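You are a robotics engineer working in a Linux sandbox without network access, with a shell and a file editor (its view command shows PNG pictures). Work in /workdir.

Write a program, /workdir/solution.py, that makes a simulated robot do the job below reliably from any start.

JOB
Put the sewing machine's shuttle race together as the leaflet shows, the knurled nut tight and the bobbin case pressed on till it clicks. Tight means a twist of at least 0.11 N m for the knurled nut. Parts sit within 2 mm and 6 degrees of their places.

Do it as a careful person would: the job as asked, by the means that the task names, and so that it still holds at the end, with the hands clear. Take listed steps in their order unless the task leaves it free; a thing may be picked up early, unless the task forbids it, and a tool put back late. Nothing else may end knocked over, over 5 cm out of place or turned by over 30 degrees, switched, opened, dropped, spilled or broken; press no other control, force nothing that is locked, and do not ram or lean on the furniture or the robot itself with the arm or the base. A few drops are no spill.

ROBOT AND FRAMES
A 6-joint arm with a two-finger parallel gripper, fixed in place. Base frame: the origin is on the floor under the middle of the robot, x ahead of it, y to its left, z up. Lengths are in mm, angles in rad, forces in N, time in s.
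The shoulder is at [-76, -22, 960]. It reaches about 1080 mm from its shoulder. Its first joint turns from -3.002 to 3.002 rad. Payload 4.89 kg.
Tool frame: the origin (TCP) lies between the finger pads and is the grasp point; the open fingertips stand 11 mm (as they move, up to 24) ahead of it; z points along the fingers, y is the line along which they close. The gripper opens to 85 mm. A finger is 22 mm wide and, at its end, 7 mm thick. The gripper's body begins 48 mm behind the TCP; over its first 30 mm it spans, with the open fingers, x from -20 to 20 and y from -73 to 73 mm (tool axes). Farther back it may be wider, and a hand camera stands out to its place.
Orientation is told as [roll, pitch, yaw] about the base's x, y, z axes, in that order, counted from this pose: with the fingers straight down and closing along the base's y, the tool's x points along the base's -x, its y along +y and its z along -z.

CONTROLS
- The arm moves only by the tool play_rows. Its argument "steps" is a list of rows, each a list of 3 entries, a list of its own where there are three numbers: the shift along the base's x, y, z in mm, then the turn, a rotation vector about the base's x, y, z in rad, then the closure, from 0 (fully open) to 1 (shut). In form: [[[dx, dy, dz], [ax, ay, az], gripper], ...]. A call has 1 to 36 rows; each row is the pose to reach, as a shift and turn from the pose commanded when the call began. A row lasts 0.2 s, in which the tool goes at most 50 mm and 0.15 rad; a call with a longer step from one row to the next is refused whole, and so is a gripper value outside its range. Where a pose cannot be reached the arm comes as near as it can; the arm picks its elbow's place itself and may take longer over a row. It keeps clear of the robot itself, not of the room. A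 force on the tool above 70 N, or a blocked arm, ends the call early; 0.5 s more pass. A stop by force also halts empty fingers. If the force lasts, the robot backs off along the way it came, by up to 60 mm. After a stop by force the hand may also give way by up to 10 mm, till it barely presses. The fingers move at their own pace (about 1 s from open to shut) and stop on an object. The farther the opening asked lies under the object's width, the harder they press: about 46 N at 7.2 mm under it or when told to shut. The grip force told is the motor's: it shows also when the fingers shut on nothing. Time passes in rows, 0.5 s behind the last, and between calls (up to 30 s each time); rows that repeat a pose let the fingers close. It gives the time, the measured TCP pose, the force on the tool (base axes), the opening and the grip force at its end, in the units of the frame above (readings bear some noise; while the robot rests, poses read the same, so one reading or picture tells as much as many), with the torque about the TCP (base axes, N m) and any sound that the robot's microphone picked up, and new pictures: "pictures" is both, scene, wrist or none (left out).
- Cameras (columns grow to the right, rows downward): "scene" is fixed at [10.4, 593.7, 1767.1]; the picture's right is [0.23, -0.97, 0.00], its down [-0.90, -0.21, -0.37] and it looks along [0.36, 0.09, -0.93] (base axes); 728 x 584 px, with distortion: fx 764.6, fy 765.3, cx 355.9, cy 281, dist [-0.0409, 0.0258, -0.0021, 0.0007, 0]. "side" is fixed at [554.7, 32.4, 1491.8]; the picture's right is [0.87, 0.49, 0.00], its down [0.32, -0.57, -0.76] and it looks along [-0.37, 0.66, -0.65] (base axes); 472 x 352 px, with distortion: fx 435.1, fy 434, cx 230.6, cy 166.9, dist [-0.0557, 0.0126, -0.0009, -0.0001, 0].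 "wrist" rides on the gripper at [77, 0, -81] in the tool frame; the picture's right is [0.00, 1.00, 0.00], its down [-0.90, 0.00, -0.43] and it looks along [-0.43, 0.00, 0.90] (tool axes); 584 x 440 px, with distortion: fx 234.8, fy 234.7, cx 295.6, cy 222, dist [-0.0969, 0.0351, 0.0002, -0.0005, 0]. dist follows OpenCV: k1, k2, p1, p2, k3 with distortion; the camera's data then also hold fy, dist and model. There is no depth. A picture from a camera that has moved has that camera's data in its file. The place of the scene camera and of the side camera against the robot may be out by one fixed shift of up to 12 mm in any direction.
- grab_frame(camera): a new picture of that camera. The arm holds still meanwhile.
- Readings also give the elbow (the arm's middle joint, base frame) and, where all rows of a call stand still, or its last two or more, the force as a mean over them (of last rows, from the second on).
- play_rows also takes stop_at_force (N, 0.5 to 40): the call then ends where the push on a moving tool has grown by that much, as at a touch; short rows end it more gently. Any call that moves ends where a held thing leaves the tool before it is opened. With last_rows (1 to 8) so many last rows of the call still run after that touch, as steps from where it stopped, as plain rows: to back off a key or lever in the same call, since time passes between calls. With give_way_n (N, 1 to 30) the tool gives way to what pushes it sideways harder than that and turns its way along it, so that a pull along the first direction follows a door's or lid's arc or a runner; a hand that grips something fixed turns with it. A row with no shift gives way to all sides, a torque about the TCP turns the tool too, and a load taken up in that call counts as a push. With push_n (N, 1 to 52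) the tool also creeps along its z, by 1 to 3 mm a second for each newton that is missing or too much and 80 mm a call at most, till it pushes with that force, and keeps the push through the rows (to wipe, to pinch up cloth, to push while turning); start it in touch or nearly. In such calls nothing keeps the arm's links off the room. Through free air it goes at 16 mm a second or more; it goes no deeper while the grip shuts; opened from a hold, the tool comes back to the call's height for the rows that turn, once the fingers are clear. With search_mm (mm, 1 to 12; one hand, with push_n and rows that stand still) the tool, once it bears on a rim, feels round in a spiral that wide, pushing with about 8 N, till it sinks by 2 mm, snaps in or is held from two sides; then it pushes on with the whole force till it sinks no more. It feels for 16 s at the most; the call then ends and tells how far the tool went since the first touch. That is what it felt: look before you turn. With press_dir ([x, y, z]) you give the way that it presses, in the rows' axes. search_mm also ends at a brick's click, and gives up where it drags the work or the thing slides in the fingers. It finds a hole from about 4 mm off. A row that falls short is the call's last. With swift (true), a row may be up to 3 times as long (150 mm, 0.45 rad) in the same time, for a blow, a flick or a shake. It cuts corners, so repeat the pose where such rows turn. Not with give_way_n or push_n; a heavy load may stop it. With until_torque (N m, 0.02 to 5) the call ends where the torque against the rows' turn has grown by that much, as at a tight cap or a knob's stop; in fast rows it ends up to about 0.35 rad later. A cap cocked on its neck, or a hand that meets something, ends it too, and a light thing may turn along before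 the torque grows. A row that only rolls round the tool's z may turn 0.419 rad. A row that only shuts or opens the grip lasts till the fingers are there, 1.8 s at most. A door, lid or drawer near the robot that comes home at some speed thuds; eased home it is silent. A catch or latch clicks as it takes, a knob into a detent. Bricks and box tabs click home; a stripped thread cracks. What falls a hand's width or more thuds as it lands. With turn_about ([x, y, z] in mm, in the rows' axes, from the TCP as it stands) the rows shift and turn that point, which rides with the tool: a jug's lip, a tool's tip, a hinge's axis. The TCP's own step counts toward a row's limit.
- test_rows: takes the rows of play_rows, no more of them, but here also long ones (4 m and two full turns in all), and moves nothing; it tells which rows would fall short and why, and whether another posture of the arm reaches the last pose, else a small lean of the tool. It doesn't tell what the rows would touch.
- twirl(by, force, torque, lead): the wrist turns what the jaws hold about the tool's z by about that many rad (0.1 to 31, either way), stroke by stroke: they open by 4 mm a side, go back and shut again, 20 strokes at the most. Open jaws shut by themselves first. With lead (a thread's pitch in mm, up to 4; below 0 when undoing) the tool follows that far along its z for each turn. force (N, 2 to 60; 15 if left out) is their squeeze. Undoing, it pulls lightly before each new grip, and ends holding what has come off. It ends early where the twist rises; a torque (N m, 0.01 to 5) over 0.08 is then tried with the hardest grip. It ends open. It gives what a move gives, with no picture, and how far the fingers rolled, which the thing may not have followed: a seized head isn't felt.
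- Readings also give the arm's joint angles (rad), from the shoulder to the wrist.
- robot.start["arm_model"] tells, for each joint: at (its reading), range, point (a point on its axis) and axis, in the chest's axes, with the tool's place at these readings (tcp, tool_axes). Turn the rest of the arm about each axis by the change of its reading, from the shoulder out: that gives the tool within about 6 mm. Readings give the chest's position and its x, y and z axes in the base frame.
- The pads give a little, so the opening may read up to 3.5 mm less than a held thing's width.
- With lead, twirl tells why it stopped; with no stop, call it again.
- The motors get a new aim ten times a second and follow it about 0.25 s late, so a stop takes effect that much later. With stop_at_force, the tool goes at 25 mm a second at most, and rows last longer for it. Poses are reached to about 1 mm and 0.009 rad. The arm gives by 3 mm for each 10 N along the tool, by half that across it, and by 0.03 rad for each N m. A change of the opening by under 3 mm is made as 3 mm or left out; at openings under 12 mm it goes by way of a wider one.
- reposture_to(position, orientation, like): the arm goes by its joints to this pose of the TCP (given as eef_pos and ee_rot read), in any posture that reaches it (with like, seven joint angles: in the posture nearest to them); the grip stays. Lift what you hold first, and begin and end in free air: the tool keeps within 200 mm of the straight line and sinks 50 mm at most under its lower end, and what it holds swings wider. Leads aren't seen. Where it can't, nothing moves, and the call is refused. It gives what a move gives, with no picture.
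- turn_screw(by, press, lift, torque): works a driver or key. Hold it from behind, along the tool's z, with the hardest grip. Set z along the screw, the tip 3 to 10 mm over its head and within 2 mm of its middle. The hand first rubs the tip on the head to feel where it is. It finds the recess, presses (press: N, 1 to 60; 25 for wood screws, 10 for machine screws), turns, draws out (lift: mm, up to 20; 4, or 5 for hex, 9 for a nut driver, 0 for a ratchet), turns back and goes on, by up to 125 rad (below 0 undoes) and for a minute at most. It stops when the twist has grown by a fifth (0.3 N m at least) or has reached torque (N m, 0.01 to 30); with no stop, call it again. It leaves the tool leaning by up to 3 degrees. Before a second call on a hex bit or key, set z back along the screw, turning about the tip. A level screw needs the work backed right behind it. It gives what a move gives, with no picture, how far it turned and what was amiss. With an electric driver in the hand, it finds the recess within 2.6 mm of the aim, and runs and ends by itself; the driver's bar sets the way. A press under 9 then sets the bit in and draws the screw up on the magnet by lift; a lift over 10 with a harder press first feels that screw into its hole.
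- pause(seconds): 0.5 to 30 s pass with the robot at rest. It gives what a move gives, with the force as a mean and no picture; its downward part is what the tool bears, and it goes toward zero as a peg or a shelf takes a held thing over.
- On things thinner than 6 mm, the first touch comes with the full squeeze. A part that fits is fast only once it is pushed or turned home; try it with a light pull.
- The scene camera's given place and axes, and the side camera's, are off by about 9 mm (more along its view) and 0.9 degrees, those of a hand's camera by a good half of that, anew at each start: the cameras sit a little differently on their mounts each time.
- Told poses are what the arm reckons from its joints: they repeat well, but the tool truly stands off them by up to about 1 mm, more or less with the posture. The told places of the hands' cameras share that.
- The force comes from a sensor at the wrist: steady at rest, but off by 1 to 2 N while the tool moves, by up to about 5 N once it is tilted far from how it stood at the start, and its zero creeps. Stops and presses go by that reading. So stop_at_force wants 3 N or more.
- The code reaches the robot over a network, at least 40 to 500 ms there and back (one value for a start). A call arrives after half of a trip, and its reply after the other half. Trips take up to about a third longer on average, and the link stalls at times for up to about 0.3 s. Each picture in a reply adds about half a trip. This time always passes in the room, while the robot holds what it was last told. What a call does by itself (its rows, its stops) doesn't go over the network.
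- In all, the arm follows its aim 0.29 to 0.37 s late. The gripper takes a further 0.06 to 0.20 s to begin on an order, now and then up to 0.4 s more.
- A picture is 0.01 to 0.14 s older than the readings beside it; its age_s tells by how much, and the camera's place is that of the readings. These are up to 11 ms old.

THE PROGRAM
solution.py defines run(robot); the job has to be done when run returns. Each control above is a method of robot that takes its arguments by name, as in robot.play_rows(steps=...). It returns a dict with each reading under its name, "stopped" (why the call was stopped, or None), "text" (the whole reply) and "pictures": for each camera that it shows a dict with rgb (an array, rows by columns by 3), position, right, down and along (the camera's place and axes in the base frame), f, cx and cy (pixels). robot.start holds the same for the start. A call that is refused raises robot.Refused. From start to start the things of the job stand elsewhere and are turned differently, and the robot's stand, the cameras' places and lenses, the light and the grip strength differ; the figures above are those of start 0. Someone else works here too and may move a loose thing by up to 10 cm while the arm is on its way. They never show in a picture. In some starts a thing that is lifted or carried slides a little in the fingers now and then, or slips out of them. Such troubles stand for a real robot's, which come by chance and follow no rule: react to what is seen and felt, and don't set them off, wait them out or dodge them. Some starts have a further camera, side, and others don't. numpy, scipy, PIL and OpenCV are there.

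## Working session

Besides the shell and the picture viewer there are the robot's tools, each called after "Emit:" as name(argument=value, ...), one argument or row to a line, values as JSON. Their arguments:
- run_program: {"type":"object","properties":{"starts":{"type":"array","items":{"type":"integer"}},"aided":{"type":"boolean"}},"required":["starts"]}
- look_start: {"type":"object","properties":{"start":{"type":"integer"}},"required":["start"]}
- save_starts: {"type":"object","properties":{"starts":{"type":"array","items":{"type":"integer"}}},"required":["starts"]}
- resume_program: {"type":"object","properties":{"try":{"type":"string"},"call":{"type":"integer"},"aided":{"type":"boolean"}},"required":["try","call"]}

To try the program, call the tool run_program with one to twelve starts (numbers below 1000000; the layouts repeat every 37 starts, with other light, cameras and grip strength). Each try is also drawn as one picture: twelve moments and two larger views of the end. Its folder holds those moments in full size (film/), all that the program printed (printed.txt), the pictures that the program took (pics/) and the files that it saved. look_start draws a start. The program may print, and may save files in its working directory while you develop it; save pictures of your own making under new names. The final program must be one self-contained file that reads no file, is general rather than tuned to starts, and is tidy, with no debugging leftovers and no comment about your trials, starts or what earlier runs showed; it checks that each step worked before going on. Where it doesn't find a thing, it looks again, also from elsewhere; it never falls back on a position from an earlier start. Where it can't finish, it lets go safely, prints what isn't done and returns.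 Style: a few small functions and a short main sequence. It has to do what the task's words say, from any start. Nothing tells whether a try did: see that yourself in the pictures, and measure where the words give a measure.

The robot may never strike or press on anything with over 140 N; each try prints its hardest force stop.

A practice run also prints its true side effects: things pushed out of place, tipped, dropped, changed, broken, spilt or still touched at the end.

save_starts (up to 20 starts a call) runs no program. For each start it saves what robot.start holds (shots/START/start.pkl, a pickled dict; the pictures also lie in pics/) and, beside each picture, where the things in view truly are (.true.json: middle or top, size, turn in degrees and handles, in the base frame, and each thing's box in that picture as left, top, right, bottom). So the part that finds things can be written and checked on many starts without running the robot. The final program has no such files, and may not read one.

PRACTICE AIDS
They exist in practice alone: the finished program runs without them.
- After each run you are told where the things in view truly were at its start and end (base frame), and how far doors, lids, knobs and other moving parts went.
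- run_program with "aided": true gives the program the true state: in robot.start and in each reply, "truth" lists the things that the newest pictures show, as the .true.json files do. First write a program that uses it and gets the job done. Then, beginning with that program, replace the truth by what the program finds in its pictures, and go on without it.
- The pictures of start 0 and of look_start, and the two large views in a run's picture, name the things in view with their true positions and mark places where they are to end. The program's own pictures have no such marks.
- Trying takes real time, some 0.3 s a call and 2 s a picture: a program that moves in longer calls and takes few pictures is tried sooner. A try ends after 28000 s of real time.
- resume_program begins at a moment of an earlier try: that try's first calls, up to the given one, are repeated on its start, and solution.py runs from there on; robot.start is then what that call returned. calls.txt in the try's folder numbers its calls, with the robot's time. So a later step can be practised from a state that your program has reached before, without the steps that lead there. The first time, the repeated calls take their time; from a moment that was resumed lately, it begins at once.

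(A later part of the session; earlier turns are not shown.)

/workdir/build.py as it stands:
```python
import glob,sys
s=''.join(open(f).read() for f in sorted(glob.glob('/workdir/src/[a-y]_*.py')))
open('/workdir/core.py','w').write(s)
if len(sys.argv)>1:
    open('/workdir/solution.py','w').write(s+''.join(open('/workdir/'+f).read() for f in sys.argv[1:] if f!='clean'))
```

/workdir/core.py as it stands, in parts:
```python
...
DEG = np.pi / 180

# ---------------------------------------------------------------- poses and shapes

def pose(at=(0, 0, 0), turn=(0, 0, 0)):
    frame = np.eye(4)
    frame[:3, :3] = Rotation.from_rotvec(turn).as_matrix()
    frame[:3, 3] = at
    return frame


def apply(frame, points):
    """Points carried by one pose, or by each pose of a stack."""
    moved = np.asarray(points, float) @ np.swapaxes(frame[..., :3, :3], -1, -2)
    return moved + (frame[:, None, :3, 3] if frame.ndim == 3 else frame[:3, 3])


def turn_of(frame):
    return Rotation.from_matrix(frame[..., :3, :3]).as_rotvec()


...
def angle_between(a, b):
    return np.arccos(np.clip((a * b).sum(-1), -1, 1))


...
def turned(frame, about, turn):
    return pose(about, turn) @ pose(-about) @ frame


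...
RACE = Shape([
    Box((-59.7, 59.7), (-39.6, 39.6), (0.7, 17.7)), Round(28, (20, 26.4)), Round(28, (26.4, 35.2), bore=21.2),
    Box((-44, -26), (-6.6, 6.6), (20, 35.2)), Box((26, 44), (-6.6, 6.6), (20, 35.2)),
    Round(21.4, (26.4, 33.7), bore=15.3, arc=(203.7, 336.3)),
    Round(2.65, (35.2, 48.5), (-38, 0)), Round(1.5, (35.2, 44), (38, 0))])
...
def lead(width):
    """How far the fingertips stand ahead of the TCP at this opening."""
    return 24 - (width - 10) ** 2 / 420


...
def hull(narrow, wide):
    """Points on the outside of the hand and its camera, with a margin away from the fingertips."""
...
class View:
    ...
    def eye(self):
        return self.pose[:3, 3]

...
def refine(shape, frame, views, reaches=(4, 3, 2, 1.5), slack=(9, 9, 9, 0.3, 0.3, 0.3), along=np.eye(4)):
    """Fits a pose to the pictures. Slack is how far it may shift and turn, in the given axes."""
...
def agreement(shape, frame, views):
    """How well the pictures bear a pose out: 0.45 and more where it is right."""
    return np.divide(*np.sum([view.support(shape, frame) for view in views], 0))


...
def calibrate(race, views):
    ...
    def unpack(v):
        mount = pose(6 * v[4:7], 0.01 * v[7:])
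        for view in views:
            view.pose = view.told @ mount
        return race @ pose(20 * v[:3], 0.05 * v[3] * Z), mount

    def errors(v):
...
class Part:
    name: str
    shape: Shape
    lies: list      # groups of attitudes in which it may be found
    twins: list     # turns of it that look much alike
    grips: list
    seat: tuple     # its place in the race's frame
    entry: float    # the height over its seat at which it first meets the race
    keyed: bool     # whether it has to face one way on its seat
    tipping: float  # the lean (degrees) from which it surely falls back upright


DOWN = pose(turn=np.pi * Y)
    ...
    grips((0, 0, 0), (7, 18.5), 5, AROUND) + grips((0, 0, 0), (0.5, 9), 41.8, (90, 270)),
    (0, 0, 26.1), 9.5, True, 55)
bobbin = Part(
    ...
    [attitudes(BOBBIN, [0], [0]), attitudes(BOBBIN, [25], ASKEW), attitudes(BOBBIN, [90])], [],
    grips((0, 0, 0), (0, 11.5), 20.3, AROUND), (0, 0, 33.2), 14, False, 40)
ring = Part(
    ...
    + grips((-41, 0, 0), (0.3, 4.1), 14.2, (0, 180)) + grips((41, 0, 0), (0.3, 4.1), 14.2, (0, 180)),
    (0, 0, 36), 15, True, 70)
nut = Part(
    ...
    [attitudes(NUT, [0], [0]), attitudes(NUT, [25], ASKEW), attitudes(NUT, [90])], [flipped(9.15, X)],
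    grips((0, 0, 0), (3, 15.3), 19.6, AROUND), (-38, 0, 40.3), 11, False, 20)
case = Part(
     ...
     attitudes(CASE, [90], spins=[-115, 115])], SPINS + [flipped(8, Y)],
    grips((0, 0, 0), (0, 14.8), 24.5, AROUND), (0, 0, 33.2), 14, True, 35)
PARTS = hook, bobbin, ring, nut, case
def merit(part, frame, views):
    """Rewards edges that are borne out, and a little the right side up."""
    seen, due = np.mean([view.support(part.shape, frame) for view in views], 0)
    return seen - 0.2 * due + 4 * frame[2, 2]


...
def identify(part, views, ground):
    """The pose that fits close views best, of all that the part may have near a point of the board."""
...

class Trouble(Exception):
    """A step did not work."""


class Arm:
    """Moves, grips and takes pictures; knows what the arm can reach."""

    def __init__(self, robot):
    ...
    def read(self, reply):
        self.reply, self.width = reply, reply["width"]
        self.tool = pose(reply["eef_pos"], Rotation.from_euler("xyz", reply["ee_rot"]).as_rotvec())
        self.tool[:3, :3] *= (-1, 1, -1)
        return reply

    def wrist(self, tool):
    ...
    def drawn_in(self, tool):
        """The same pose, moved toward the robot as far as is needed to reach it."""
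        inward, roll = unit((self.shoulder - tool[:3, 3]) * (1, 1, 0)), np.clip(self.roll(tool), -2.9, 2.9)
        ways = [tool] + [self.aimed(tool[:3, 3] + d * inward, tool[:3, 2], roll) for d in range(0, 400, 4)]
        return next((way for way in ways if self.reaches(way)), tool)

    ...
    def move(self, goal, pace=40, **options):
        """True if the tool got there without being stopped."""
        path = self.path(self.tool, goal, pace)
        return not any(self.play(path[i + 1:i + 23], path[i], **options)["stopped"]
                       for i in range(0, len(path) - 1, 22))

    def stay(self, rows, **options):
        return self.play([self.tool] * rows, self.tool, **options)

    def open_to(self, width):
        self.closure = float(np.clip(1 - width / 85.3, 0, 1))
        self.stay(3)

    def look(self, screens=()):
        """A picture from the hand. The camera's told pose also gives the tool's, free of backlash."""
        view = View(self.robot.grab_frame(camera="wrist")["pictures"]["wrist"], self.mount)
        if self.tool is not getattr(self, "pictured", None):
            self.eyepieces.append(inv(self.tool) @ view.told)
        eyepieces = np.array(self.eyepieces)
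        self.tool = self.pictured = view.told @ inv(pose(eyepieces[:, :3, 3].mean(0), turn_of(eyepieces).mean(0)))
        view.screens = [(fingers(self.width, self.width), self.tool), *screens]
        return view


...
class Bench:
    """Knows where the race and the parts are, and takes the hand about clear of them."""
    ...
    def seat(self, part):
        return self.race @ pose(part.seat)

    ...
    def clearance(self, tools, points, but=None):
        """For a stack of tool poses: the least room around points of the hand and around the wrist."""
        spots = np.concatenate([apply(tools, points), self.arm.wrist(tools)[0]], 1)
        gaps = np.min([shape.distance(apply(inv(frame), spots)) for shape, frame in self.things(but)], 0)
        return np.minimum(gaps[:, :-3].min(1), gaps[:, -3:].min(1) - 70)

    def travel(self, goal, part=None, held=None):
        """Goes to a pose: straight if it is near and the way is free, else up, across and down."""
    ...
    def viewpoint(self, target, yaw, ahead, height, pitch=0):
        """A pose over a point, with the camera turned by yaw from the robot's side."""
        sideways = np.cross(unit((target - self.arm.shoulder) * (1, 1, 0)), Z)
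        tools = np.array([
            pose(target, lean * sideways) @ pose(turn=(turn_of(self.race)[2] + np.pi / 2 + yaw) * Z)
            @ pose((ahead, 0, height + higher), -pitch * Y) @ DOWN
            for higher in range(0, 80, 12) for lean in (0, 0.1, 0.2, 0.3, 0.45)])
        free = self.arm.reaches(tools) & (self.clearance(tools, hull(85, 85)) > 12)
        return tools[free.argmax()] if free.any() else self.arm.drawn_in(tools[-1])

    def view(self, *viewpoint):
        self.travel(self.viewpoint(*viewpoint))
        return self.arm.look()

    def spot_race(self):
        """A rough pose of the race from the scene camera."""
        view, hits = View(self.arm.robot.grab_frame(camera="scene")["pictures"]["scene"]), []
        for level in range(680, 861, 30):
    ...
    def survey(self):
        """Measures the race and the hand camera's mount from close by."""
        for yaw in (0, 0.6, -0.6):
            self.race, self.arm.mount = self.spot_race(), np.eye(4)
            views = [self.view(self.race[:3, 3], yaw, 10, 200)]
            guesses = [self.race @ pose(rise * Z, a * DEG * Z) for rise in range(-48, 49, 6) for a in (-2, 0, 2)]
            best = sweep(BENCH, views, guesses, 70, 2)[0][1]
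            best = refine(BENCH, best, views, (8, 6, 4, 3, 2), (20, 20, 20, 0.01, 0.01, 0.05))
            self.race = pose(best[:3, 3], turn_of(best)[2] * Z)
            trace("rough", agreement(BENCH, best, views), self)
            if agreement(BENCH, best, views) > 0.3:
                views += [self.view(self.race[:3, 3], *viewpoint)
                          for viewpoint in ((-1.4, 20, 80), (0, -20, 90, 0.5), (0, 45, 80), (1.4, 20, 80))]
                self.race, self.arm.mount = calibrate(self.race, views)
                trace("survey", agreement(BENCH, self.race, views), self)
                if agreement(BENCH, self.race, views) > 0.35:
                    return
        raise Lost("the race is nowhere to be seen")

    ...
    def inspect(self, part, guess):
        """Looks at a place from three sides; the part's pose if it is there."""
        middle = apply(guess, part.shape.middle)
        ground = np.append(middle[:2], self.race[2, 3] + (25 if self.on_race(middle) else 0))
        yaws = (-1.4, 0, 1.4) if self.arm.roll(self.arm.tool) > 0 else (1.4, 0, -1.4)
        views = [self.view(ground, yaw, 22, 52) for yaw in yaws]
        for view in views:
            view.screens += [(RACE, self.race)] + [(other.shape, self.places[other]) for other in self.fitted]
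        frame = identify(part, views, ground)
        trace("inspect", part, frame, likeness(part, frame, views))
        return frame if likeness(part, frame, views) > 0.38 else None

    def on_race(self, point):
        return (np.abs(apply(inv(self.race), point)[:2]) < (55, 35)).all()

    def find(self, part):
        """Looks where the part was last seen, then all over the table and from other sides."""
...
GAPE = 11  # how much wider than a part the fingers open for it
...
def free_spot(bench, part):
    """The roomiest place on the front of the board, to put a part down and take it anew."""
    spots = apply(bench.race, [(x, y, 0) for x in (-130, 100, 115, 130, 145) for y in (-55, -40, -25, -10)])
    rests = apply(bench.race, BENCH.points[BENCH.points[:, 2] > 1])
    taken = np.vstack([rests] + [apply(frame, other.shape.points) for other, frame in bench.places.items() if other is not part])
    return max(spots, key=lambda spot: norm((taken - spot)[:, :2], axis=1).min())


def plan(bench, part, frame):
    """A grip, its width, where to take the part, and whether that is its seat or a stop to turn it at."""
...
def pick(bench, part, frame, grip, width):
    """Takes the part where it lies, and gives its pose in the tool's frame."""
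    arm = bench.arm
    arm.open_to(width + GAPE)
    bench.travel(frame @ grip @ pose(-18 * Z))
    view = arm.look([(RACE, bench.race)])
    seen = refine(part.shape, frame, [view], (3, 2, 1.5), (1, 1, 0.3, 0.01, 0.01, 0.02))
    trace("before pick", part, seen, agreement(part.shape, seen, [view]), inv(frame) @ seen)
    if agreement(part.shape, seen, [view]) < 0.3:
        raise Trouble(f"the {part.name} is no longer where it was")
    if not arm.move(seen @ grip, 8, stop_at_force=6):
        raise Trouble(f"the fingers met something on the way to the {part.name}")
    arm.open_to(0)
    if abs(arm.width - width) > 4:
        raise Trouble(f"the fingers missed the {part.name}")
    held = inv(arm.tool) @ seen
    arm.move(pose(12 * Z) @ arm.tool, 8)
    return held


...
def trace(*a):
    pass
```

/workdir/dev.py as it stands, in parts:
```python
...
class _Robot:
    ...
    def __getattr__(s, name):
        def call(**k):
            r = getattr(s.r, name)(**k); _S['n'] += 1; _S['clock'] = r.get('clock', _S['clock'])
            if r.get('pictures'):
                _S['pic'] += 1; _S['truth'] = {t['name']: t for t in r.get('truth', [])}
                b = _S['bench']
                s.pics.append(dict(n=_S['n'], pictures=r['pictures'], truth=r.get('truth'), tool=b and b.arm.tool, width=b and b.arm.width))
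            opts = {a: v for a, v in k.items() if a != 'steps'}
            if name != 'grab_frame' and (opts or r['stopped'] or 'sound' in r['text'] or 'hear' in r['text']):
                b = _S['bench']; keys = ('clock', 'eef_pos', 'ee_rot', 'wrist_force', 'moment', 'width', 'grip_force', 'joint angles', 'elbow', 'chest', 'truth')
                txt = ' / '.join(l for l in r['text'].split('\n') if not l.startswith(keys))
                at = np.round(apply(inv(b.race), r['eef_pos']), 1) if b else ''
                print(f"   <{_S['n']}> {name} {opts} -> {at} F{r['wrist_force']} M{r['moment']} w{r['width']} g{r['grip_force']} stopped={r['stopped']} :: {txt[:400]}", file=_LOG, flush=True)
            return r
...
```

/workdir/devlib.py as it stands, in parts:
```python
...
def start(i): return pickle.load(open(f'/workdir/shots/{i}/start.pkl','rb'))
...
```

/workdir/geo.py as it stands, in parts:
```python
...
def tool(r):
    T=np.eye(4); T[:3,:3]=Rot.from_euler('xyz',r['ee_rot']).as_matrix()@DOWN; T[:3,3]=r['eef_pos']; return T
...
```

```bash
cd /workdir && python3 - <<'EOF'
s=open('src/d_arm.py').read()
s=s.replace('''class Trouble(Exception):
    """A step did not work."""
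''','''class Trouble(Exception):
    """A step did not work, and may be tried again."""


class Lost(Exception):
    """Something that the job needs cannot be found or reached."""
''')
s=s.replace('''        self.reply, self.width = reply, reply["width"]
        self.tool = pose(reply["eef_pos"], Rotation.from_euler("xyz", reply["ee_rot"]).as_rotvec())
        self.tool[:3, :3] *= (-1, 1, -1)
        return reply
''','''        turn = Rotation.from_euler("xyz", reply["ee_rot"]).as_rotvec()
        self.tool = self.reading = pose(reply["eef_pos"], turn) @ DOWN
        self.width = reply["width"]
        return reply
''')
s=s.replace('''        if self.tool is not getattr(self, "pictured", None):
            self.eyepieces.append(inv(self.tool) @ view.told)
''','''        self.eyepieces.append(inv(self.reading) @ view.told)
''').replace("self.tool = self.pictured = view.told","self.tool = view.told")
s=s.replace('''    def look(self''','''    def holds(self):
        return self.closure == 1 and self.width > 2

    def look(self''')
open('src/d_arm.py','w').write(s)
s=open('src/e_bench.py').read()
s=s[s.index("\n\n# ------"):]
s=s.replace("self.clearance(tools, hull(85, 85)) > 12","self.clearance(tools, hull(20, 85)) > 4")
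s=s.replace('''    def view(self, *viewpoint):
        self.travel(self.viewpoint(*viewpoint))
        return self.arm.look()
''','''    def view(self, *viewpoint):
        self.travel(self.viewpoint(*viewpoint))
        return self.arm.look(self.screens())

    def screens(self):
        return [(RACE, self.race)] + [(part.shape, self.places[part]) for part in self.fitted]
''')
s=s.replace('''        for view in views:
            view.screens += [(RACE, self.race)] + [(other.shape, self.places[other]) for other in self.fitted]
''','')
s=s.replace("(25 if self.on_race(middle) else 0)","(28 if self.on_race(middle) else 0)").replace("self.view(ground, yaw, 22, 52)","self.view(ground, yaw, 22, 54)")
s=s.replace("self.race, self.arm.mount = self.spot_race(), np.eye(4)","self.race, self.arm.mount = self.spot_race(), np.eye(4)")
s=s.replace("self.travel(self.viewpoint(*viewpoint))\n        return self.arm.look(self.screens())","self.travel(self.viewpoint(*viewpoint))\n        return self.arm.look()")
s=s.replace("        frame = identify(part, views, ground)\n","        for view in views:\n            view.screens += self.screens()\n        frame = identify(part, views, ground)\n")
s=s.replace("> 0.38 else None","> (0.3 if part is nut else 0.38) else None")
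open('src/e_bench.py','w').write(s)
EOF
cat > src/g_steps.py <<'EOF'


# ---------------------------------------------------------------- handling a part

def pick(bench, part, frame, grip, width):
    """Takes the part from where it lies, and gives its pose in the tool's frame."""
    arm = bench.arm
    arm.open_to(width + GAPE)
    bench.travel(frame @ grip @ pose(-18 * Z))
    view = arm.look(bench.screens())
    seen = refine(part.shape, frame, [view], (3, 2, 1.5), (0.7, 0.7, 0.2, 0.005, 0.005, 0.01))
    trace("before pick", part, seen, agreement(part.shape, seen, [view]), inv(frame) @ seen)
    if agreement(part.shape, seen, [view]) < 0.3:
        raise Trouble(f"the {part.name} is no longer where it was")
    if not arm.move(seen @ grip, 8, stop_at_force=6):
        raise Trouble(f"the fingers met something on their way to the {part.name}")
    arm.open_to(0)
    if not arm.holds() or abs(arm.width - width) > 4:
        raise Trouble(f"the fingers missed the {part.name}")
    arm.look()
    off = inv(arm.tool) @ seen @ grip
    trace("gripped", part, off, arm.width)
    arm.move(pose(14 * Z) @ arm.tool, 8)
    return pose(off[:3, 3] * (1, 0, 1), turn_of(off) * Y) @ inv(grip)


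def in_hand(bench, part, held, view):
    """The held part's pose in the tool's frame: as it was, unless the picture shows it to have slid."""
    arm, shape = bench.arm, part.shape
    if not arm.holds():
        raise Trouble(f"the {part.name} slipped out")
    kept = refine(shape, arm.tool @ held, [view], (2.5, 1.5, 1.5), (0.3, 0.4, 0.1, 0.003, 0.005, 0.02), arm.tool)
    pivot = apply(arm.tool, (lead(arm.width) - 5) * Z)
    starts = [turned(arm.tool @ pose((x, 0, z)) @ held, pivot, pitch * arm.tool[:3, 1])
              for x, z, pitch in ((0, 0, 0), (2.5, 0, 0), (-2.5, 0, 0), (0, 3, 0), (0, 6, 0), (0, 0, 0.2), (0, 0, -0.2))]
    slid = max((refine(shape, start, [view], (4, 3, 2, 1.5), (2, 0.4, 2, 0.003, 0.1, 0.05), arm.tool) for start in starts),
               key=lambda frame: merit(part, frame, [view]))
    trace("in hand", part, kept, agreement(shape, kept, [view]), merit(part, kept, [view]), inv(arm.tool) @ kept @ inv(held),
          "slid", slid, agreement(shape, slid, [view]), merit(part, slid, [view]))
    frame = slid if merit(part, slid, [view]) > 1.25 * merit(part, kept, [view]) else kept
    if agreement(shape, frame, [view]) < 0.25:
        raise Trouble(f"the {part.name} has slid in the fingers")
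    return inv(arm.tool) @ frame


def hover(bench, part, held, goal, height):
    """Carries the part to over a goal, and gives its pose in the tool's frame there with the picture."""
    bench.travel(pose(height * Z) @ goal @ inv(held), part, held)
    view = bench.arm.look()
    held = in_hand(bench, part, held, view)
    view.screens += [(part.shape, bench.arm.tool @ held)] + bench.screens()[1:]
    return held, view


def lower(arm, goal, start):
    """Lowers the tool from a height till what it holds bears; gives how far over the goal that is."""
    arm.move(pose(start * Z) @ goal, 8)
    arm.move(pose(-4 * Z) @ goal, 8, stop_at_force=5)
    return arm.tool[2, 3] - goal[2, 3]


def let_go(arm, gape):
    """Opens a little, backs away along the fingers and upward, then opens fully."""
    if arm.closure == 1:
        arm.open_to(arm.width + gape)
    arm.move(arm.drawn_in(pose(8 * Z) @ arm.tool @ pose(-25 * Z)), 12)
    arm.open_to(85.3)


def set_down(bench, part, held, goal):
    held, _ = hover(bench, part, held, goal, 14)
    trace("set down", part, goal, lower(bench.arm, goal @ inv(held), 8))
    bench.places[part] = goal
    let_go(bench.arm, GAPE)


def insert(bench, part, held, goal):
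    """Lowers the part onto its seat, feeling for the way in if it catches."""
    arm = bench.arm
    for _ in range(3):
        held, view = hover(bench, part, held, goal, part.entry + 6)
        race = refine(RACE, bench.race, [view], (3, 2, 1.5), (1, 1, 0.2, 0, 0, 0.005))
        trace("race", inv(bench.race) @ race, agreement(RACE, race, [view]))
        seated = race @ inv(bench.race) @ goal @ inv(held)
        left = lower(arm, seated, part.entry + 2)
        trace("left", left)
        if left > part.last + 1.3 and arm.holds():
            arm.stay(5, push_n=9, search_mm=3)
            left = arm.tool[2, 3] - seated[2, 3]
            trace("left after search", left)
        arm.look()
        trace("down", part, arm.tool @ held)
        if left < part.last + 1.3 and arm.holds():
            bench.places[part] = goal
            return
    raise Trouble(f"the {part.name} does not go onto its seat")


def tighten(arm):
    """Runs the nut down its thread and tightens it."""
    for _ in range(6):
        if arm.read(arm.robot.twirl(by=31, torque=0.16, lead=0.8))["stopped"]:
            arm.closure = 1 - arm.width / 85.3
            return
    arm.closure = 1 - arm.width / 85.3
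    raise Trouble("the nut does not come tight")


def press(bench):
    """Presses the case on with the shut fingertips, ever harder, till it clicks."""
    arm = bench.arm
    top = bench.viewpoint(apply(bench.seat(case), 17 * Z), 0, 0, 50)
    top = pose(apply(bench.seat(case), (17 + lead(0)) * Z), turn_of(top))
    bench.travel(pose(25 * Z) @ top)
    arm.open_to(0)
    trace("touch case", lower(arm, top, 12))
    for push in (12, 25, 38, 52):
        reply = arm.stay(5, push_n=push)
        trace("pressed", push, arm.tool[2, 3] - top[2, 3])
        if "click" in reply["text"]:
            break
    arm.move(pose(3 * Z) @ top, 4)
    trace("touch case", lower(arm, top, 5))
    arm.move(pose(25 * Z) @ top)
    arm.open_to(85.3)


def sits(bench, part, frame):
    off = inv(bench.seat(part)) @ frame
    twist = norm(turn_of(off)) if part.keyed else angle_between(off[:3, 2], Z)
    return norm(off[:3, 3]) < 1.8 and twist < 5 * DEG


def recover(bench, part):
    """After a step that failed: puts down what is still in the fingers, and takes the hand clear."""
    arm = bench.arm
    if arm.holds():
        arm.move(arm.drawn_in(pose(25 * Z) @ arm.tool), 10)
    tips = apply(arm.tool, 20 * Z)
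    if arm.holds():
        spot = free_spot(bench, part)
        bench.travel(pose(spot + 55 * Z - tips) @ arm.tool)
        arm.move(pose(-55 * Z) @ arm.tool, 8, stop_at_force=4)
        tips = apply(arm.tool, 20 * Z)
    bench.places[part] = pose((*tips[:2], bench.race[2, 3]))
    let_go(arm, GAPE)


def fit(bench, part):
    """Brings one part to its seat, and tries anew from wherever a mishap leaves it."""
    for _ in range(10):
        try:
            frame = bench.find(part)
            if sits(bench, part, frame):
                trace("SEATED", part, frame)
                bench.fitted.append(part)
                return
            grip, width, goal, home = plan(bench, part, frame)
            trace("plan", part, "tool", frame @ grip, "width", width, "goal", goal, home)
            held = pick(bench, part, frame, grip, width)
            if not home:
                set_down(bench, part, held, goal)
                continue
            insert(bench, part, held, goal)
            if part is nut:
                tighten(bench.arm)
            let_go(bench.arm, 7)
            if part is case:
                press(bench)
        except Trouble as trouble:
            trace("TROUBLE", trouble)
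            recover(bench, part)
    raise Lost(f"the {part.name} would not go on")


def run(robot):
    bench = Bench(Arm(robot))
    try:
        bench.survey()
        for part in PARTS:
            fit(bench, part)
        print("The shuttle race is together.")
    except (Lost, Trouble) as reason:
        print(f"Stopped because {reason}. Not fitted:", ", ".join(part.name for part in PARTS if part not in bench.fitted))
    bench.arm.move(bench.arm.drawn_in(pose(80 * Z) @ bench.arm.tool))
EOF
python3 - <<'EOF'
s=open('/workdir/src/c_wparts.py').read()
s=s.replace('''    keyed: bool  ''','''    last: float     # how much of that it goes only by being screwed or pressed
    keyed: bool  ''')
s=s.replace("9.5, True, 55","9.5, 0, True, 55").replace("14, False, 40","14, 0, False, 40").replace("15, True, 70","15, 0, True, 70").replace("11, False, 20","11, 5.5, False, 20").replace("14, True, 35","14, 4, True, 35")
open('/workdir/src/c_wparts.py','w').write(s)
s=open('/workdir/dev.py').read()
s=s.replace('''keys = ('clock',''','''keys = ('joints allow', 'stopped', 'clock',''').replace("stopped={r['stopped']}","stopped={str(r['stopped'])[:70]}")
s=s.replace("(opts or r['stopped'] or","(set(opts) - {'stop_at_force'} or r['stopped'] or 'click' in r['text'] or 'thud' in r['text'] or")
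open('/workdir/dev.py','w').write(s)
EOF
python3 build.py dev.py; python3 -c "
from core import *
import devlib
class R: pass
r=R(); r.start=devlib.start(0); print(Arm(r).tool.round(2))"
```

```text
[[-1.000e+00  0.000e+00  0.000e+00 -1.607e+02]
 [ 0.000e+00  1.000e+00  0.000e+00  5.371e+02]
 [-0.000e+00  0.000e+00 -1.000e+00  1.091e+03]
 [ 0.000e+00  0.000e+00  0.000e+00  1.000e+00]]
```

Emit:
run_program(
  starts=[3,0,2,10,15,17,30,5],
  aided=true,
)

```text
start 3: the program ran to its end; ended at 629 s after 203 calls; force stops 0; side effects: none; picture: runs/009_start3/film.png
truly, at the start (base frame, mm): shuttle hook middle [484.0, 586.0, 777.0], turned -57.0 degrees; orange bobbin middle [378.0, 760.0, 781.0], turned -45.0 degrees; race ring middle [402.0, 685.0, 773.0], turned -48.0 degrees; knurled nut middle [621.0, 539.0, 766.0], turned -129.0 degrees; bobbin case middle [257.0, 855.0, 767.0], turned 149.0 degrees
truly, at the end (base frame, mm): shuttle hook middle [488.0, 728.0, 803.0], turned -44.0 degrees; orange bobbin middle [486.0, 726.0, 806.0], turned -43.0 degrees; race ring middle [485.0, 726.0, 809.0], turned -45.0 degrees; knurled nut middle [458.0, 753.0, 816.0], turned -139.0 degrees; bobbin case middle [491.0, 731.0, 809.0], turned -46.0 degrees; shuttle race block middle [485.0, 726.0, 792.0], turned -45.0 degrees; shuttle race work board middle [478.0, 718.0, 768.0], turned -45.0 degrees; shuttle race leaflet middle [594.0, 962.0, 891.0], turned -45.0 degrees; left table drawer middle [397.0, 821.0, 666.0], slid to 0.0 (shut 0.0, open 240.0)
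truly, parts that move: left table drawer slides from 0 (shut) to 240 (open) mm: 0 at the start, 0 to 0 on the way, 0 at the end; table leaf turns from 0 (shut) to 119 (open) degrees: -0 at the start, -0 to -0 on the way, -0 at the end; stitch length lever turns from 30 (shut) to -28 (open) degrees: 22 at the start, 22 to 22 on the way, 22 at the end; needle bar slides from -3 (shut) to 29 (open) mm: 29 at the start, 29 to 29 on the way, 29 at the end; presser foot slides from 0 (shut) to 10 (open) mm: 1 at the start, 1 to 1 on the way, 1 at the end; thread take-up lever slides from -35 (shut) to 12 (open) mm: -35 at the start, -35 to -35 on the way, -35 at the end; thread tension dial turns from -120 (shut) to 120 (open) degrees: 0 at the start, 0 to 0 on the way, 0 at the end
The shuttle race is together.
calls 203 pics 64 clock 628.7 cpu 68

start 0: the program ran to its end; ended at 639 s after 204 calls; force stops 0; side effects: none; picture: runs/009_start0/film.png
truly, at the start (base frame, mm): shuttle hook middle [374.0, 773.0, 783.0], turned 126.0 degrees; orange bobbin middle [308.0, 689.0, 781.0], turned -45.0 degrees; race ring middle [540.0, 619.0, 778.0], turned -144.0 degrees; knurled nut middle [363.0, 605.0, 775.0], turned 165.0 degrees; bobbin case middle [222.0, 703.0, 776.0], turned -147.0 degrees
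truly, at the end (base frame, mm): shuttle hook middle [418.0, 657.0, 803.0], turned -45.0 degrees; orange bobbin middle [416.0, 655.0, 806.0], turned -45.0 degrees; race ring middle [414.0, 655.0, 809.0], turned -45.0 degrees; knurled nut middle [388.0, 681.0, 816.0], turned 7.0 degrees; bobbin case middle [420.0, 660.0, 809.0], turned -45.0 degrees; shuttle race block middle [415.0, 654.0, 792.0], turned -45.0 degrees; shuttle race work board middle [407.0, 647.0, 768.0], turned -45.0 degrees; shuttle race leaflet middle [523.0, 891.0, 891.0], turned -45.0 degrees; left table drawer middle [326.0, 750.0, 666.0], slid to 0.0 (shut 0.0, open 240.0)
truly, parts that move: left table drawer slides from 0 (shut) to 240 (open) mm: 0 at the start, 0 to 0 on the way, 0 at the end; table leaf turns from 0 (shut) to 119 (open) degrees: -0 at the start, -0 to -0 on the way, -0 at the end; needle bar slides from -3 (shut) to 29 (open) mm: 29 at the start, 29 to 29 on the way, 29 at the end; presser foot slides from 0 (shut) to 10 (open) mm: 1 at the start, 1 to 1 on the way, 1 at the end; slide plate slides from 0 (shut) to 52 (open) mm: 0 at the start, 0 to 0 on the way, 0 at the end
The shuttle race is together.
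calls 204 pics 62 clock 639.1 cpu 60

start 2: the program ran to its end; ended at 735 s after 266 calls; force stops 0; side effects: none; picture: runs/009_start2/film.png
truly, at the start (base frame, mm): shuttle hook middle [680.0, 427.0, 777.0], turned 23.0 degrees; orange bobbin middle [484.0, 654.0, 781.0], turned -45.0 degrees; race ring middle [770.0, 506.0, 771.0], turned -137.0 degrees; knurled nut middle [589.0, 500.0, 775.0], turned 1.0 degrees; bobbin case middle [379.0, 744.0, 767.0], turned -125.0 degrees
truly, at the end (base frame, mm): shuttle hook middle [594.0, 622.0, 803.0], turned -45.0 degrees; orange bobbin middle [591.0, 620.0, 806.0], turned -46.0 degrees; race ring middle [591.0, 619.0, 809.0], turned -45.0 degrees; knurled nut middle [564.0, 646.0, 816.0], turned -2.0 degrees; bobbin case middle [596.0, 625.0, 809.0], turned -45.0 degrees; shuttle race block middle [591.0, 619.0, 792.0], turned -45.0 degrees; shuttle race work board middle [584.0, 612.0, 768.0], turned -45.0 degrees; shuttle race leaflet middle [705.0, 849.0, 891.0], turned -44.0 degrees; left table drawer middle [503.0, 715.0, 666.0], slid to 0.0 (shut 0.0, open 240.0); phone pouch middle [980.0, 710.0, 765.0], its own corners [[843.0, 623.0, 759.0], [910.0, 557.0, 759.0], [1106.0, 744.0, 761.0], [1027.0, 849.0, 764.0]], 100% lying open
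truly, parts that move: left table drawer slides from 0 (shut) to 240 (open) mm: 0 at the start, 0 to 0 on the way, 0 at the end; table leaf turns from 0 (shut) to 119 (open) degrees: -0 at the start, -0 to -0 on the way, -0 at the end; slide plate slides from 0 (shut) to 52 (open) mm: 0 at the start, 0 to 0 on the way, 0 at the end; presser foot slides from 0 (shut) to 10 (open) mm: 1 at the start, 1 to 1 on the way, 1 at the end; stitch length lever turns from 30 (shut) to -28 (open) degrees: 22 at the start, 22 to 22 on the way, 22 at the end; needle bar slides from -3 (shut) to 29 (open) mm: 29 at the start, 29 to 29 on the way, 29 at the end; thread take-up lever slides from -35 (shut) to 12 (open) mm: -35 at the start, -35 to -35 on the way, -35 at the end; thread tension dial turns from -120 (shut) to 120 (open) degrees: 0 at the start, 0 to 0 on the way, 0 at the end
The shuttle race is together.
calls 266 pics 81 clock 734.5 cpu 80

start 10: the program ran to its end; ended at 699 s after 228 calls; force stops 0; side effects: none; picture: runs/009_start10/film.png
truly, at the start (base frame, mm): shuttle hook middle [440.0, 745.0, 777.0], turned 165.0 degrees; orange bobbin middle [343.0, 654.0, 781.0], turned -45.0 degrees; race ring middle [607.0, 455.0, 769.0], turned 92.0 degrees; knurled nut middle [494.0, 725.0, 767.0], turned 137.0 degrees; bobbin case middle [352.0, 793.0, 776.0], turned -8.0 degrees; shuttle race block middle [449.0, 619.0, 792.0], turned -45.0 degrees; shuttle race work board middle [442.0, 612.0, 768.0], turned -45.0 degrees
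truly, at the end (base frame, mm): shuttle hook middle [452.0, 622.0, 803.0], turned -44.0 degrees; orange bobbin middle [449.0, 619.0, 806.0], turned -12.0 degrees; race ring middle [449.0, 619.0, 809.0], turned -45.0 degrees; knurled nut middle [422.0, 646.0, 816.0], turned 49.0 degrees; bobbin case middle [454.0, 625.0, 809.0], turned -44.0 degrees; shuttle race block middle [449.0, 619.0, 792.0], turned -45.0 degrees; shuttle race work board middle [442.0, 612.0, 768.0], turned -45.0 degrees; shuttle race leaflet middle [558.0, 856.0, 891.0], turned -45.0 degrees; left table drawer middle [362.0, 715.0, 666.0], slid to 0.0 (shut 0.0, open 240.0)
truly, parts that move: left table drawer slides from 0 (shut) to 240 (open) mm: 0 at the start, 0 to 0 on the way, 0 at the end; table leaf turns from 0 (shut) to 119 (open) degrees: -0 at the start, -0 to -0 on the way, -0 at the end; needle bar slides from -3 (shut) to 29 (open) mm: 29 at the start, 29 to 29 on the way, 29 at the end; presser foot slides from 0 (shut) to 10 (open) mm: 1 at the start, 1 to 1 on the way, 1 at the end
The shuttle race is together.
calls 228 pics 70 clock 699.1 cpu 68

start 15: the program ran to its end; ended at 893 s after 321 calls; force stops 0; side effects: none; picture: runs/009_start15/film.png
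truly, at the start (base frame, mm): shuttle hook middle [937.0, -21.0, 782.0], turned -157.0 degrees; orange bobbin middle [855.0, 220.0, 781.0], turned -90.0 degrees; race ring middle [1000.0, 126.0, 772.0], turned -90.0 degrees; knurled nut middle [870.0, -93.0, 767.0], turned 1.0 degrees; bobbin case middle [844.0, -3.0, 776.0], turned 76.0 degrees
truly, at the end (base frame, mm): shuttle hook middle [909.0, 119.0, 803.0], turned -87.0 degrees; orange bobbin middle [906.0, 119.0, 806.0], turned -87.0 degrees; race ring middle [905.0, 119.0, 809.0], turned -90.0 degrees; knurled nut middle [905.0, 157.0, 816.0], turned -88.0 degrees; bobbin case middle [912.0, 119.0, 809.0], turned -90.0 degrees; shuttle race block middle [905.0, 119.0, 792.0], turned -90.0 degrees; shuttle race work board middle [895.0, 120.0, 768.0], turned -90.0 degrees; shuttle race leaflet middle [1150.0, 210.0, 891.0], turned -90.0 degrees; left table drawer middle [911.0, 250.0, 666.0], slid to 0.0 (shut 0.0, open 240.0); phone pouch middle [1245.0, -91.0, 765.0], its own corners [[1087.0, -56.0, 759.0], [1087.0, -150.0, 759.0], [1358.0, -157.0, 761.0], [1377.0, -26.0, 764.0]], 100% lying open
truly, parts that move: left table drawer slides from 0 (shut) to 240 (open) mm: 0 at the start, 0 to 0 on the way, 0 at the end; table leaf turns from 0 (shut) to 119 (open) degrees: -0 at the start, -0 to -0 on the way, -0 at the end; thread take-up lever slides from -35 (shut) to 12 (open) mm: -35 at the start, -35 to -35 on the way, -35 at the end; needle bar slides from -3 (shut) to 29 (open) mm: 29 at the start, 29 to 29 on the way, 29 at the end; thread tension dial turns from -120 (shut) to 120 (open) degrees: 0 at the start, 0 to 0 on the way, 0 at the end; foot pressure screw turns from -180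 (shut) to 180 (open) degrees: 0 at the start, 0 to 0 on the way, 0 at the end; slide plate slides from 0 (shut) to 52 (open) mm: 0 at the start, 0 to 0 on the way, 0 at the end; presser foot slides from 0 (shut) to 10 (open) mm: 1 at the start, 1 to 1 on the way, 1 at the end
The shuttle race is together.
calls 321 pics 102 clock 893.2 cpu 98

start 17: the program ran to its end; ended at 918 s after 361 calls; force stops 0; side effects: none; picture: runs/009_start17/film.png
truly, at the start (base frame, mm): shuttle hook middle [400.0, 626.0, 777.0], turned -98.0 degrees; orange bobbin middle [378.0, 689.0, 781.0], turned -45.0 degrees; race ring middle [612.0, 670.0, 770.0], turned -41.0 degrees; knurled nut middle [533.0, 468.0, 775.0], turned 177.0 degrees; bobbin case middle [407.0, 795.0, 777.0], turned 21.0 degrees
truly, at the end (base frame, mm): shuttle hook middle [488.0, 657.0, 803.0], turned -45.0 degrees; orange bobbin middle [485.0, 655.0, 806.0], turned -45.0 degrees; race ring middle [485.0, 654.0, 809.0], turned -45.0 degrees; knurled nut middle [458.0, 681.0, 816.0], turned 174.0 degrees; bobbin case middle [490.0, 660.0, 809.0], turned -44.0 degrees; shuttle race block middle [485.0, 654.0, 792.0], turned -45.0 degrees; shuttle race work board middle [477.0, 647.0, 768.0], turned -45.0 degrees; shuttle race leaflet middle [594.0, 893.0, 891.0], turned -45.0 degrees; left table drawer middle [397.0, 750.0, 666.0], slid to 0.0 (shut 0.0, open 240.0)
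truly, parts that move: left table drawer slides from 0 (shut) to 240 (open) mm: 0 at the start, 0 to 0 on the way, 0 at the end; table leaf turns from 0 (shut) to 119 (open) degrees: -0 at the start, -0 to -0 on the way, -0 at the end; needle bar slides from -3 (shut) to 29 (open) mm: 29 at the start, 29 to 29 on the way, 29 at the end; thread tension dial turns from -120 (shut) to 120 (open) degrees: 0 at the start, 0 to 0 on the way, 0 at the end; foot pressure screw turns from -180 (shut) to 180 (open) degrees: 0 at the start, 0 to 0 on the way, 0 at the end; presser foot slides from 0 (shut) to 10 (open) mm: 1 at the start, 1 to 1 on the way, 1 at the end; slide plate slides from 0 (shut) to 52 (open) mm: 0 at the start, 0 to 0 on the way, 0 at the end; stitch length lever turns from 30 (shut) to -28 (open) degrees: 22 at the start, 22 to 22 on the way, 22 at the end
The shuttle race is together.
calls 361 pics 126 clock 918.2 cpu 130

start 30: the program ran to its end; ended at 563 s after 201 calls; force stops 0; side effects: none; picture: runs/009_start30/film.png
truly, at the start (base frame, mm): shuttle hook middle [155.0, 767.0, 774.0], turned 84.0 degrees; orange bobbin middle [237.0, 689.0, 781.0], turned -45.0 degrees; race ring middle [460.0, 481.0, 772.0], turned 117.0 degrees; knurled nut middle [568.0, 650.0, 766.0], turned 36.0 degrees; bobbin case middle [219.0, 806.0, 776.0], turned -155.0 degrees
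truly, at the end (base frame, mm): shuttle hook middle [347.0, 657.0, 803.0], turned -45.0 degrees; orange bobbin middle [344.0, 655.0, 806.0], turned -48.0 degrees; race ring middle [343.0, 654.0, 809.0], turned -45.0 degrees; knurled nut middle [317.0, 681.0, 816.0], turned 33.0 degrees; bobbin case middle [349.0, 659.0, 809.0], turned -43.0 degrees; shuttle race block middle [344.0, 654.0, 792.0], turned -45.0 degrees; shuttle race work board middle [336.0, 647.0, 768.0], turned -45.0 degrees; shuttle race leaflet middle [452.0, 891.0, 891.0], turned -45.0 degrees; left table drawer middle [255.0, 750.0, 666.0], slid to 0.0 (shut 0.0, open 240.0)
truly, parts that move: left table drawer slides from 0 (shut) to 240 (open) mm: 0 at the start, 0 to 0 on the way, 0 at the end; table leaf turns from 0 (shut) to 119 (open) degrees: -0 at the start, -0 to -0 on the way, -0 at the end; presser foot slides from 0 (shut) to 10 (open) mm: 1 at the start, 1 to 1 on the way, 1 at the end; needle bar slides from -3 (shut) to 29 (open) mm: 29 at the start, 29 to 29 on the way, 29 at the end; thread tension dial turns from -120 (shut) to 120 (open) degrees: 0 at the start, 0 to 0 on the way, 0 at the end; stitch length lever turns from 30 (shut) to -28 (open) degrees: 22 at the start, 22 to 22 on the way, 22 at the end
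The shuttle race is together.
calls 201 pics 62 clock 562.7 cpu 67

start 5: the program ran to its end; ended at 893 s after 428 calls; force stops 0; side effects: none; picture: runs/009_start5/film.png
truly, at the start (base frame, mm): shuttle hook middle [416.0, 439.0, 777.0], turned -107.0 degrees; orange bobbin middle [343.0, 583.0, 781.0], turned -45.0 degrees; race ring middle [525.0, 390.0, 773.0], turned 179.0 degrees; knurled nut middle [683.0, 505.0, 766.0], turned 35.0 degrees; bobbin case middle [516.0, 588.0, 776.0], turned -131.0 degrees; shuttle race block middle [449.0, 548.0, 792.0], turned -45.0 degrees; shuttle race work board middle [442.0, 541.0, 768.0], turned -45.0 degrees
truly, at the end (base frame, mm): shuttle hook middle [449.0, 548.0, 803.0], turned -45.0 degrees; orange bobbin middle [447.0, 546.0, 806.0], turned -65.0 degrees; race ring middle [525.0, 391.0, 773.0], turned 179.0 degrees; knurled nut middle [683.0, 505.0, 766.0], turned 35.0 degrees; bobbin case middle [545.0, 548.0, 776.0], turned -128.0 degrees; shuttle race block middle [447.0, 547.0, 792.0], turned -45.0 degrees; shuttle race work board middle [442.0, 541.0, 768.0], turned -45.0 degrees; shuttle race leaflet middle [558.0, 785.0, 891.0], turned -45.0 degrees; left table drawer middle [362.0, 644.0, 666.0], slid to 0.0 (shut 0.0, open 240.0); phone pouch middle [839.0, 639.0, 765.0], its own corners [[702.0, 553.0, 759.0], [768.0, 486.0, 759.0], [965.0, 673.0, 761.0], [886.0, 779.0, 764.0]], 100% lying open
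truly, parts that move: left table drawer slides from 0 (shut) to 240 (open) mm: 0 at the start, 0 to 0 on the way, 0 at the end; table leaf turns from 0 (shut) to 119 (open) degrees: -0 at the start, -0 to -0 on the way, -0 at the end; needle bar slides from -3 (shut) to 29 (open) mm: 29 at the start, 29 to 29 on the way, 29 at the end; thread tension dial turns from -120 (shut) to 120 (open) degrees: 0 at the start, 0 to 0 on the way, 0 at the end; presser foot slides from 0 (shut) to 10 (open) mm: 1 at the start, 1 to 1 on the way, 1 at the end; slide plate slides from 0 (shut) to 52 (open) mm: 0 at the start, 0 to 0 on the way, 0 at the end
Stopped because the bobbin would not go on. Not fitted: bobbin, race ring, knurled nut, bobbin case
calls 428 pics 139 clock 892.6 cpu 94
```

```bash
cd /workdir; sed -n '/bobbin case/,$p' runs/009_start3/log.txt | cut -c1-330; echo; grep -h TROUBLE runs/009_*/log.txt | cut -d']' -f2 | sort | uniq -c; grep -c TROUBLE runs/009_*/log.txt
```

```text
[161 p57 t524] inspect bobbin case @(-255.2 -61.3 -8.7 | yaw -165.8 tilt 0.0) 0.65  TRUE mid(-252.6 -68.2 0.5) yaw -166 tilt 0
[161 p57 t524] plan bobbin case tool @(-255.2 -61.3 24.2 | yaw -105.8 tilt 180.0) width 24.50 goal @(0.0 -0.0 33.2 | yaw -0.0 tilt 0.0) True  TRUE mid(-252.6 -68.2 0.5) yaw -166 tilt 0
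[165 p58 t538] before pick bobbin case @(-255.2 -61.3 -8.7 | yaw -165.9 tilt 0.1) 0.70 (0.03 -0.03 -0.01 | -0.1 0.1 -0.0)  TRUE mid(-252.6 -68.2 0.5) yaw -166 tilt 0
[168 p59 t543] gripped bobbin case (-0.03 -0.42 -0.42 | -0.3 -0.0 0.0) 24.50  TRUE mid(-254.0 -68.2 0.5) yaw -166 tilt 0
[174 p60 t558] in hand bobbin case @(-0.4 0.3 52.8 | yaw -0.0 tilt 0.3) 0.59 171.22 (0.25 0.55 0.04 | -0.0 0.1 -0.2) slid @(-0.6 -0.2 52.1 | yaw -1.0 tilt 0.3) 0.61 177.71  TRUE mid(0.1 6.7 61.5) yaw -0 tilt 1
[174 p60 t558] race (-0.08 0.00 0.06 | 0.0 0.0 -0.3) 0.44
   <176> play_rows {'stop_at_force': 5} -> [ 0.4 -0.5 77.4] F[0.3, 0.1, 1.2] M[-0.02, 0.04, 0.0] w24.5 g44.0 stopped=stopped in row 3: the force on the tool changed by as much as was aske :: 
[176 p60 t561] left 11.61
   <177> play_rows {'push_n': 9, 'search_mm': 3} -> [ 1.7 -0.3 67.4] F[0.2, 0.2, 1.6] M[0.0, 0.07, 0.01] w24.5 g44.3 stopped=stopped in row 5: it sank and bears again, or is held from two sides;  :: mean force: [-0.26, -0.47, 6.94] / the tool went since the first touch: [0.8, -0.6, -9.7]
[177 p60 t568] left after search 1.61
[178 p61 t568] down bobbin case @(0.8 -0.0 34.7 | yaw -0.5 tilt 0.4)  TRUE mid(1.5 6.7 43.5) yaw -1 tilt 2
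   <186> play_rows {'stop_at_force': 5} -> [-0.5 -0.7 75.6] F[0.4, 0.4, 0.7] M[-0.03, 0.03, 0.01] w0.0 g34.0 stopped=stopped in row 3: the force on the tool changed by as much as was aske :: 
[186 p61 t589] touch case 1.63
   <187> play_rows {'push_n': 12} -> [-0.6  0.1 74.9] F[-0.7, -0.2, 11.7] M[-0.12, 0.04, 0.01] w0.0 g33.6 stopped=None :: mean force: [-0.82, -0.66, 9.99]
[187 p61 t591] pressed 12 0.93
   <188> play_rows {'push_n': 25} -> [-0.6  0.1 73.7] F[-3.4, -3.8, 24.9] M[-0.14, 0.11, -0.03] w0.0 g33.6 stopped=None :: mean force: [-3.23, -3.38, 21.98] / heard: snap
[188 p61 t593] pressed 25 -0.27
   <189> play_rows {'push_n': 38} -> [-0.6  0.4 73.4] F[-6.9, -5.7, 38.9] M[-0.12, 0.18, -0.04] w0.0 g33.8 stopped=None :: mean force: [-5.92, -4.65, 35.55]
[189 p61 t594] pressed 38 -0.57
   <190> play_rows {'push_n': 52} -> [-0.7  0.5 73.3] F[-7.5, -6.8, 52.9] M[-0.31, 0.2, -0.04] w0.0 g34.0 stopped=None :: mean force: [-7.19, -6.11, 49.44]
[190 p61 t596] pressed 52 -0.67
   <193> play_rows {'stop_at_force': 5} -> [-0.5  2.7 74.1] F[-1.3, -1.0, 4.5] M[-0.05, -0.01, 0.0] w0.0 g33.4 stopped=stopped in row 1: the force on the tool changed by as much as was aske :: 
[193 p61 t600] touch case 0.13
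[202 p64 t622] inspect bobbin case @(0.5 1.5 33.1 | yaw -1.4 tilt 0.0) 0.62  TRUE mid(0.8 8.8 42.5) yaw -1 tilt 0
[202 p64 t622] SEATED bobbin case @(0.5 1.5 33.1 | yaw -1.4 tilt 0.0)  TRUE mid(0.8 8.8 42.5) yaw -1 tilt 0

      4  TROUBLE a move was stopped
      1  TROUBLE the shuttle hook does not go onto its seat
runs/009_start0/log.txt:0
runs/009_start10/log.txt:0
runs/009_start15/log.txt:2
runs/009_start17/log.txt:2
runs/009_start2/log.txt:0
runs/009_start3/log.txt:0
runs/009_start30/log.txt:0
runs/009_start5/log.txt:1
```

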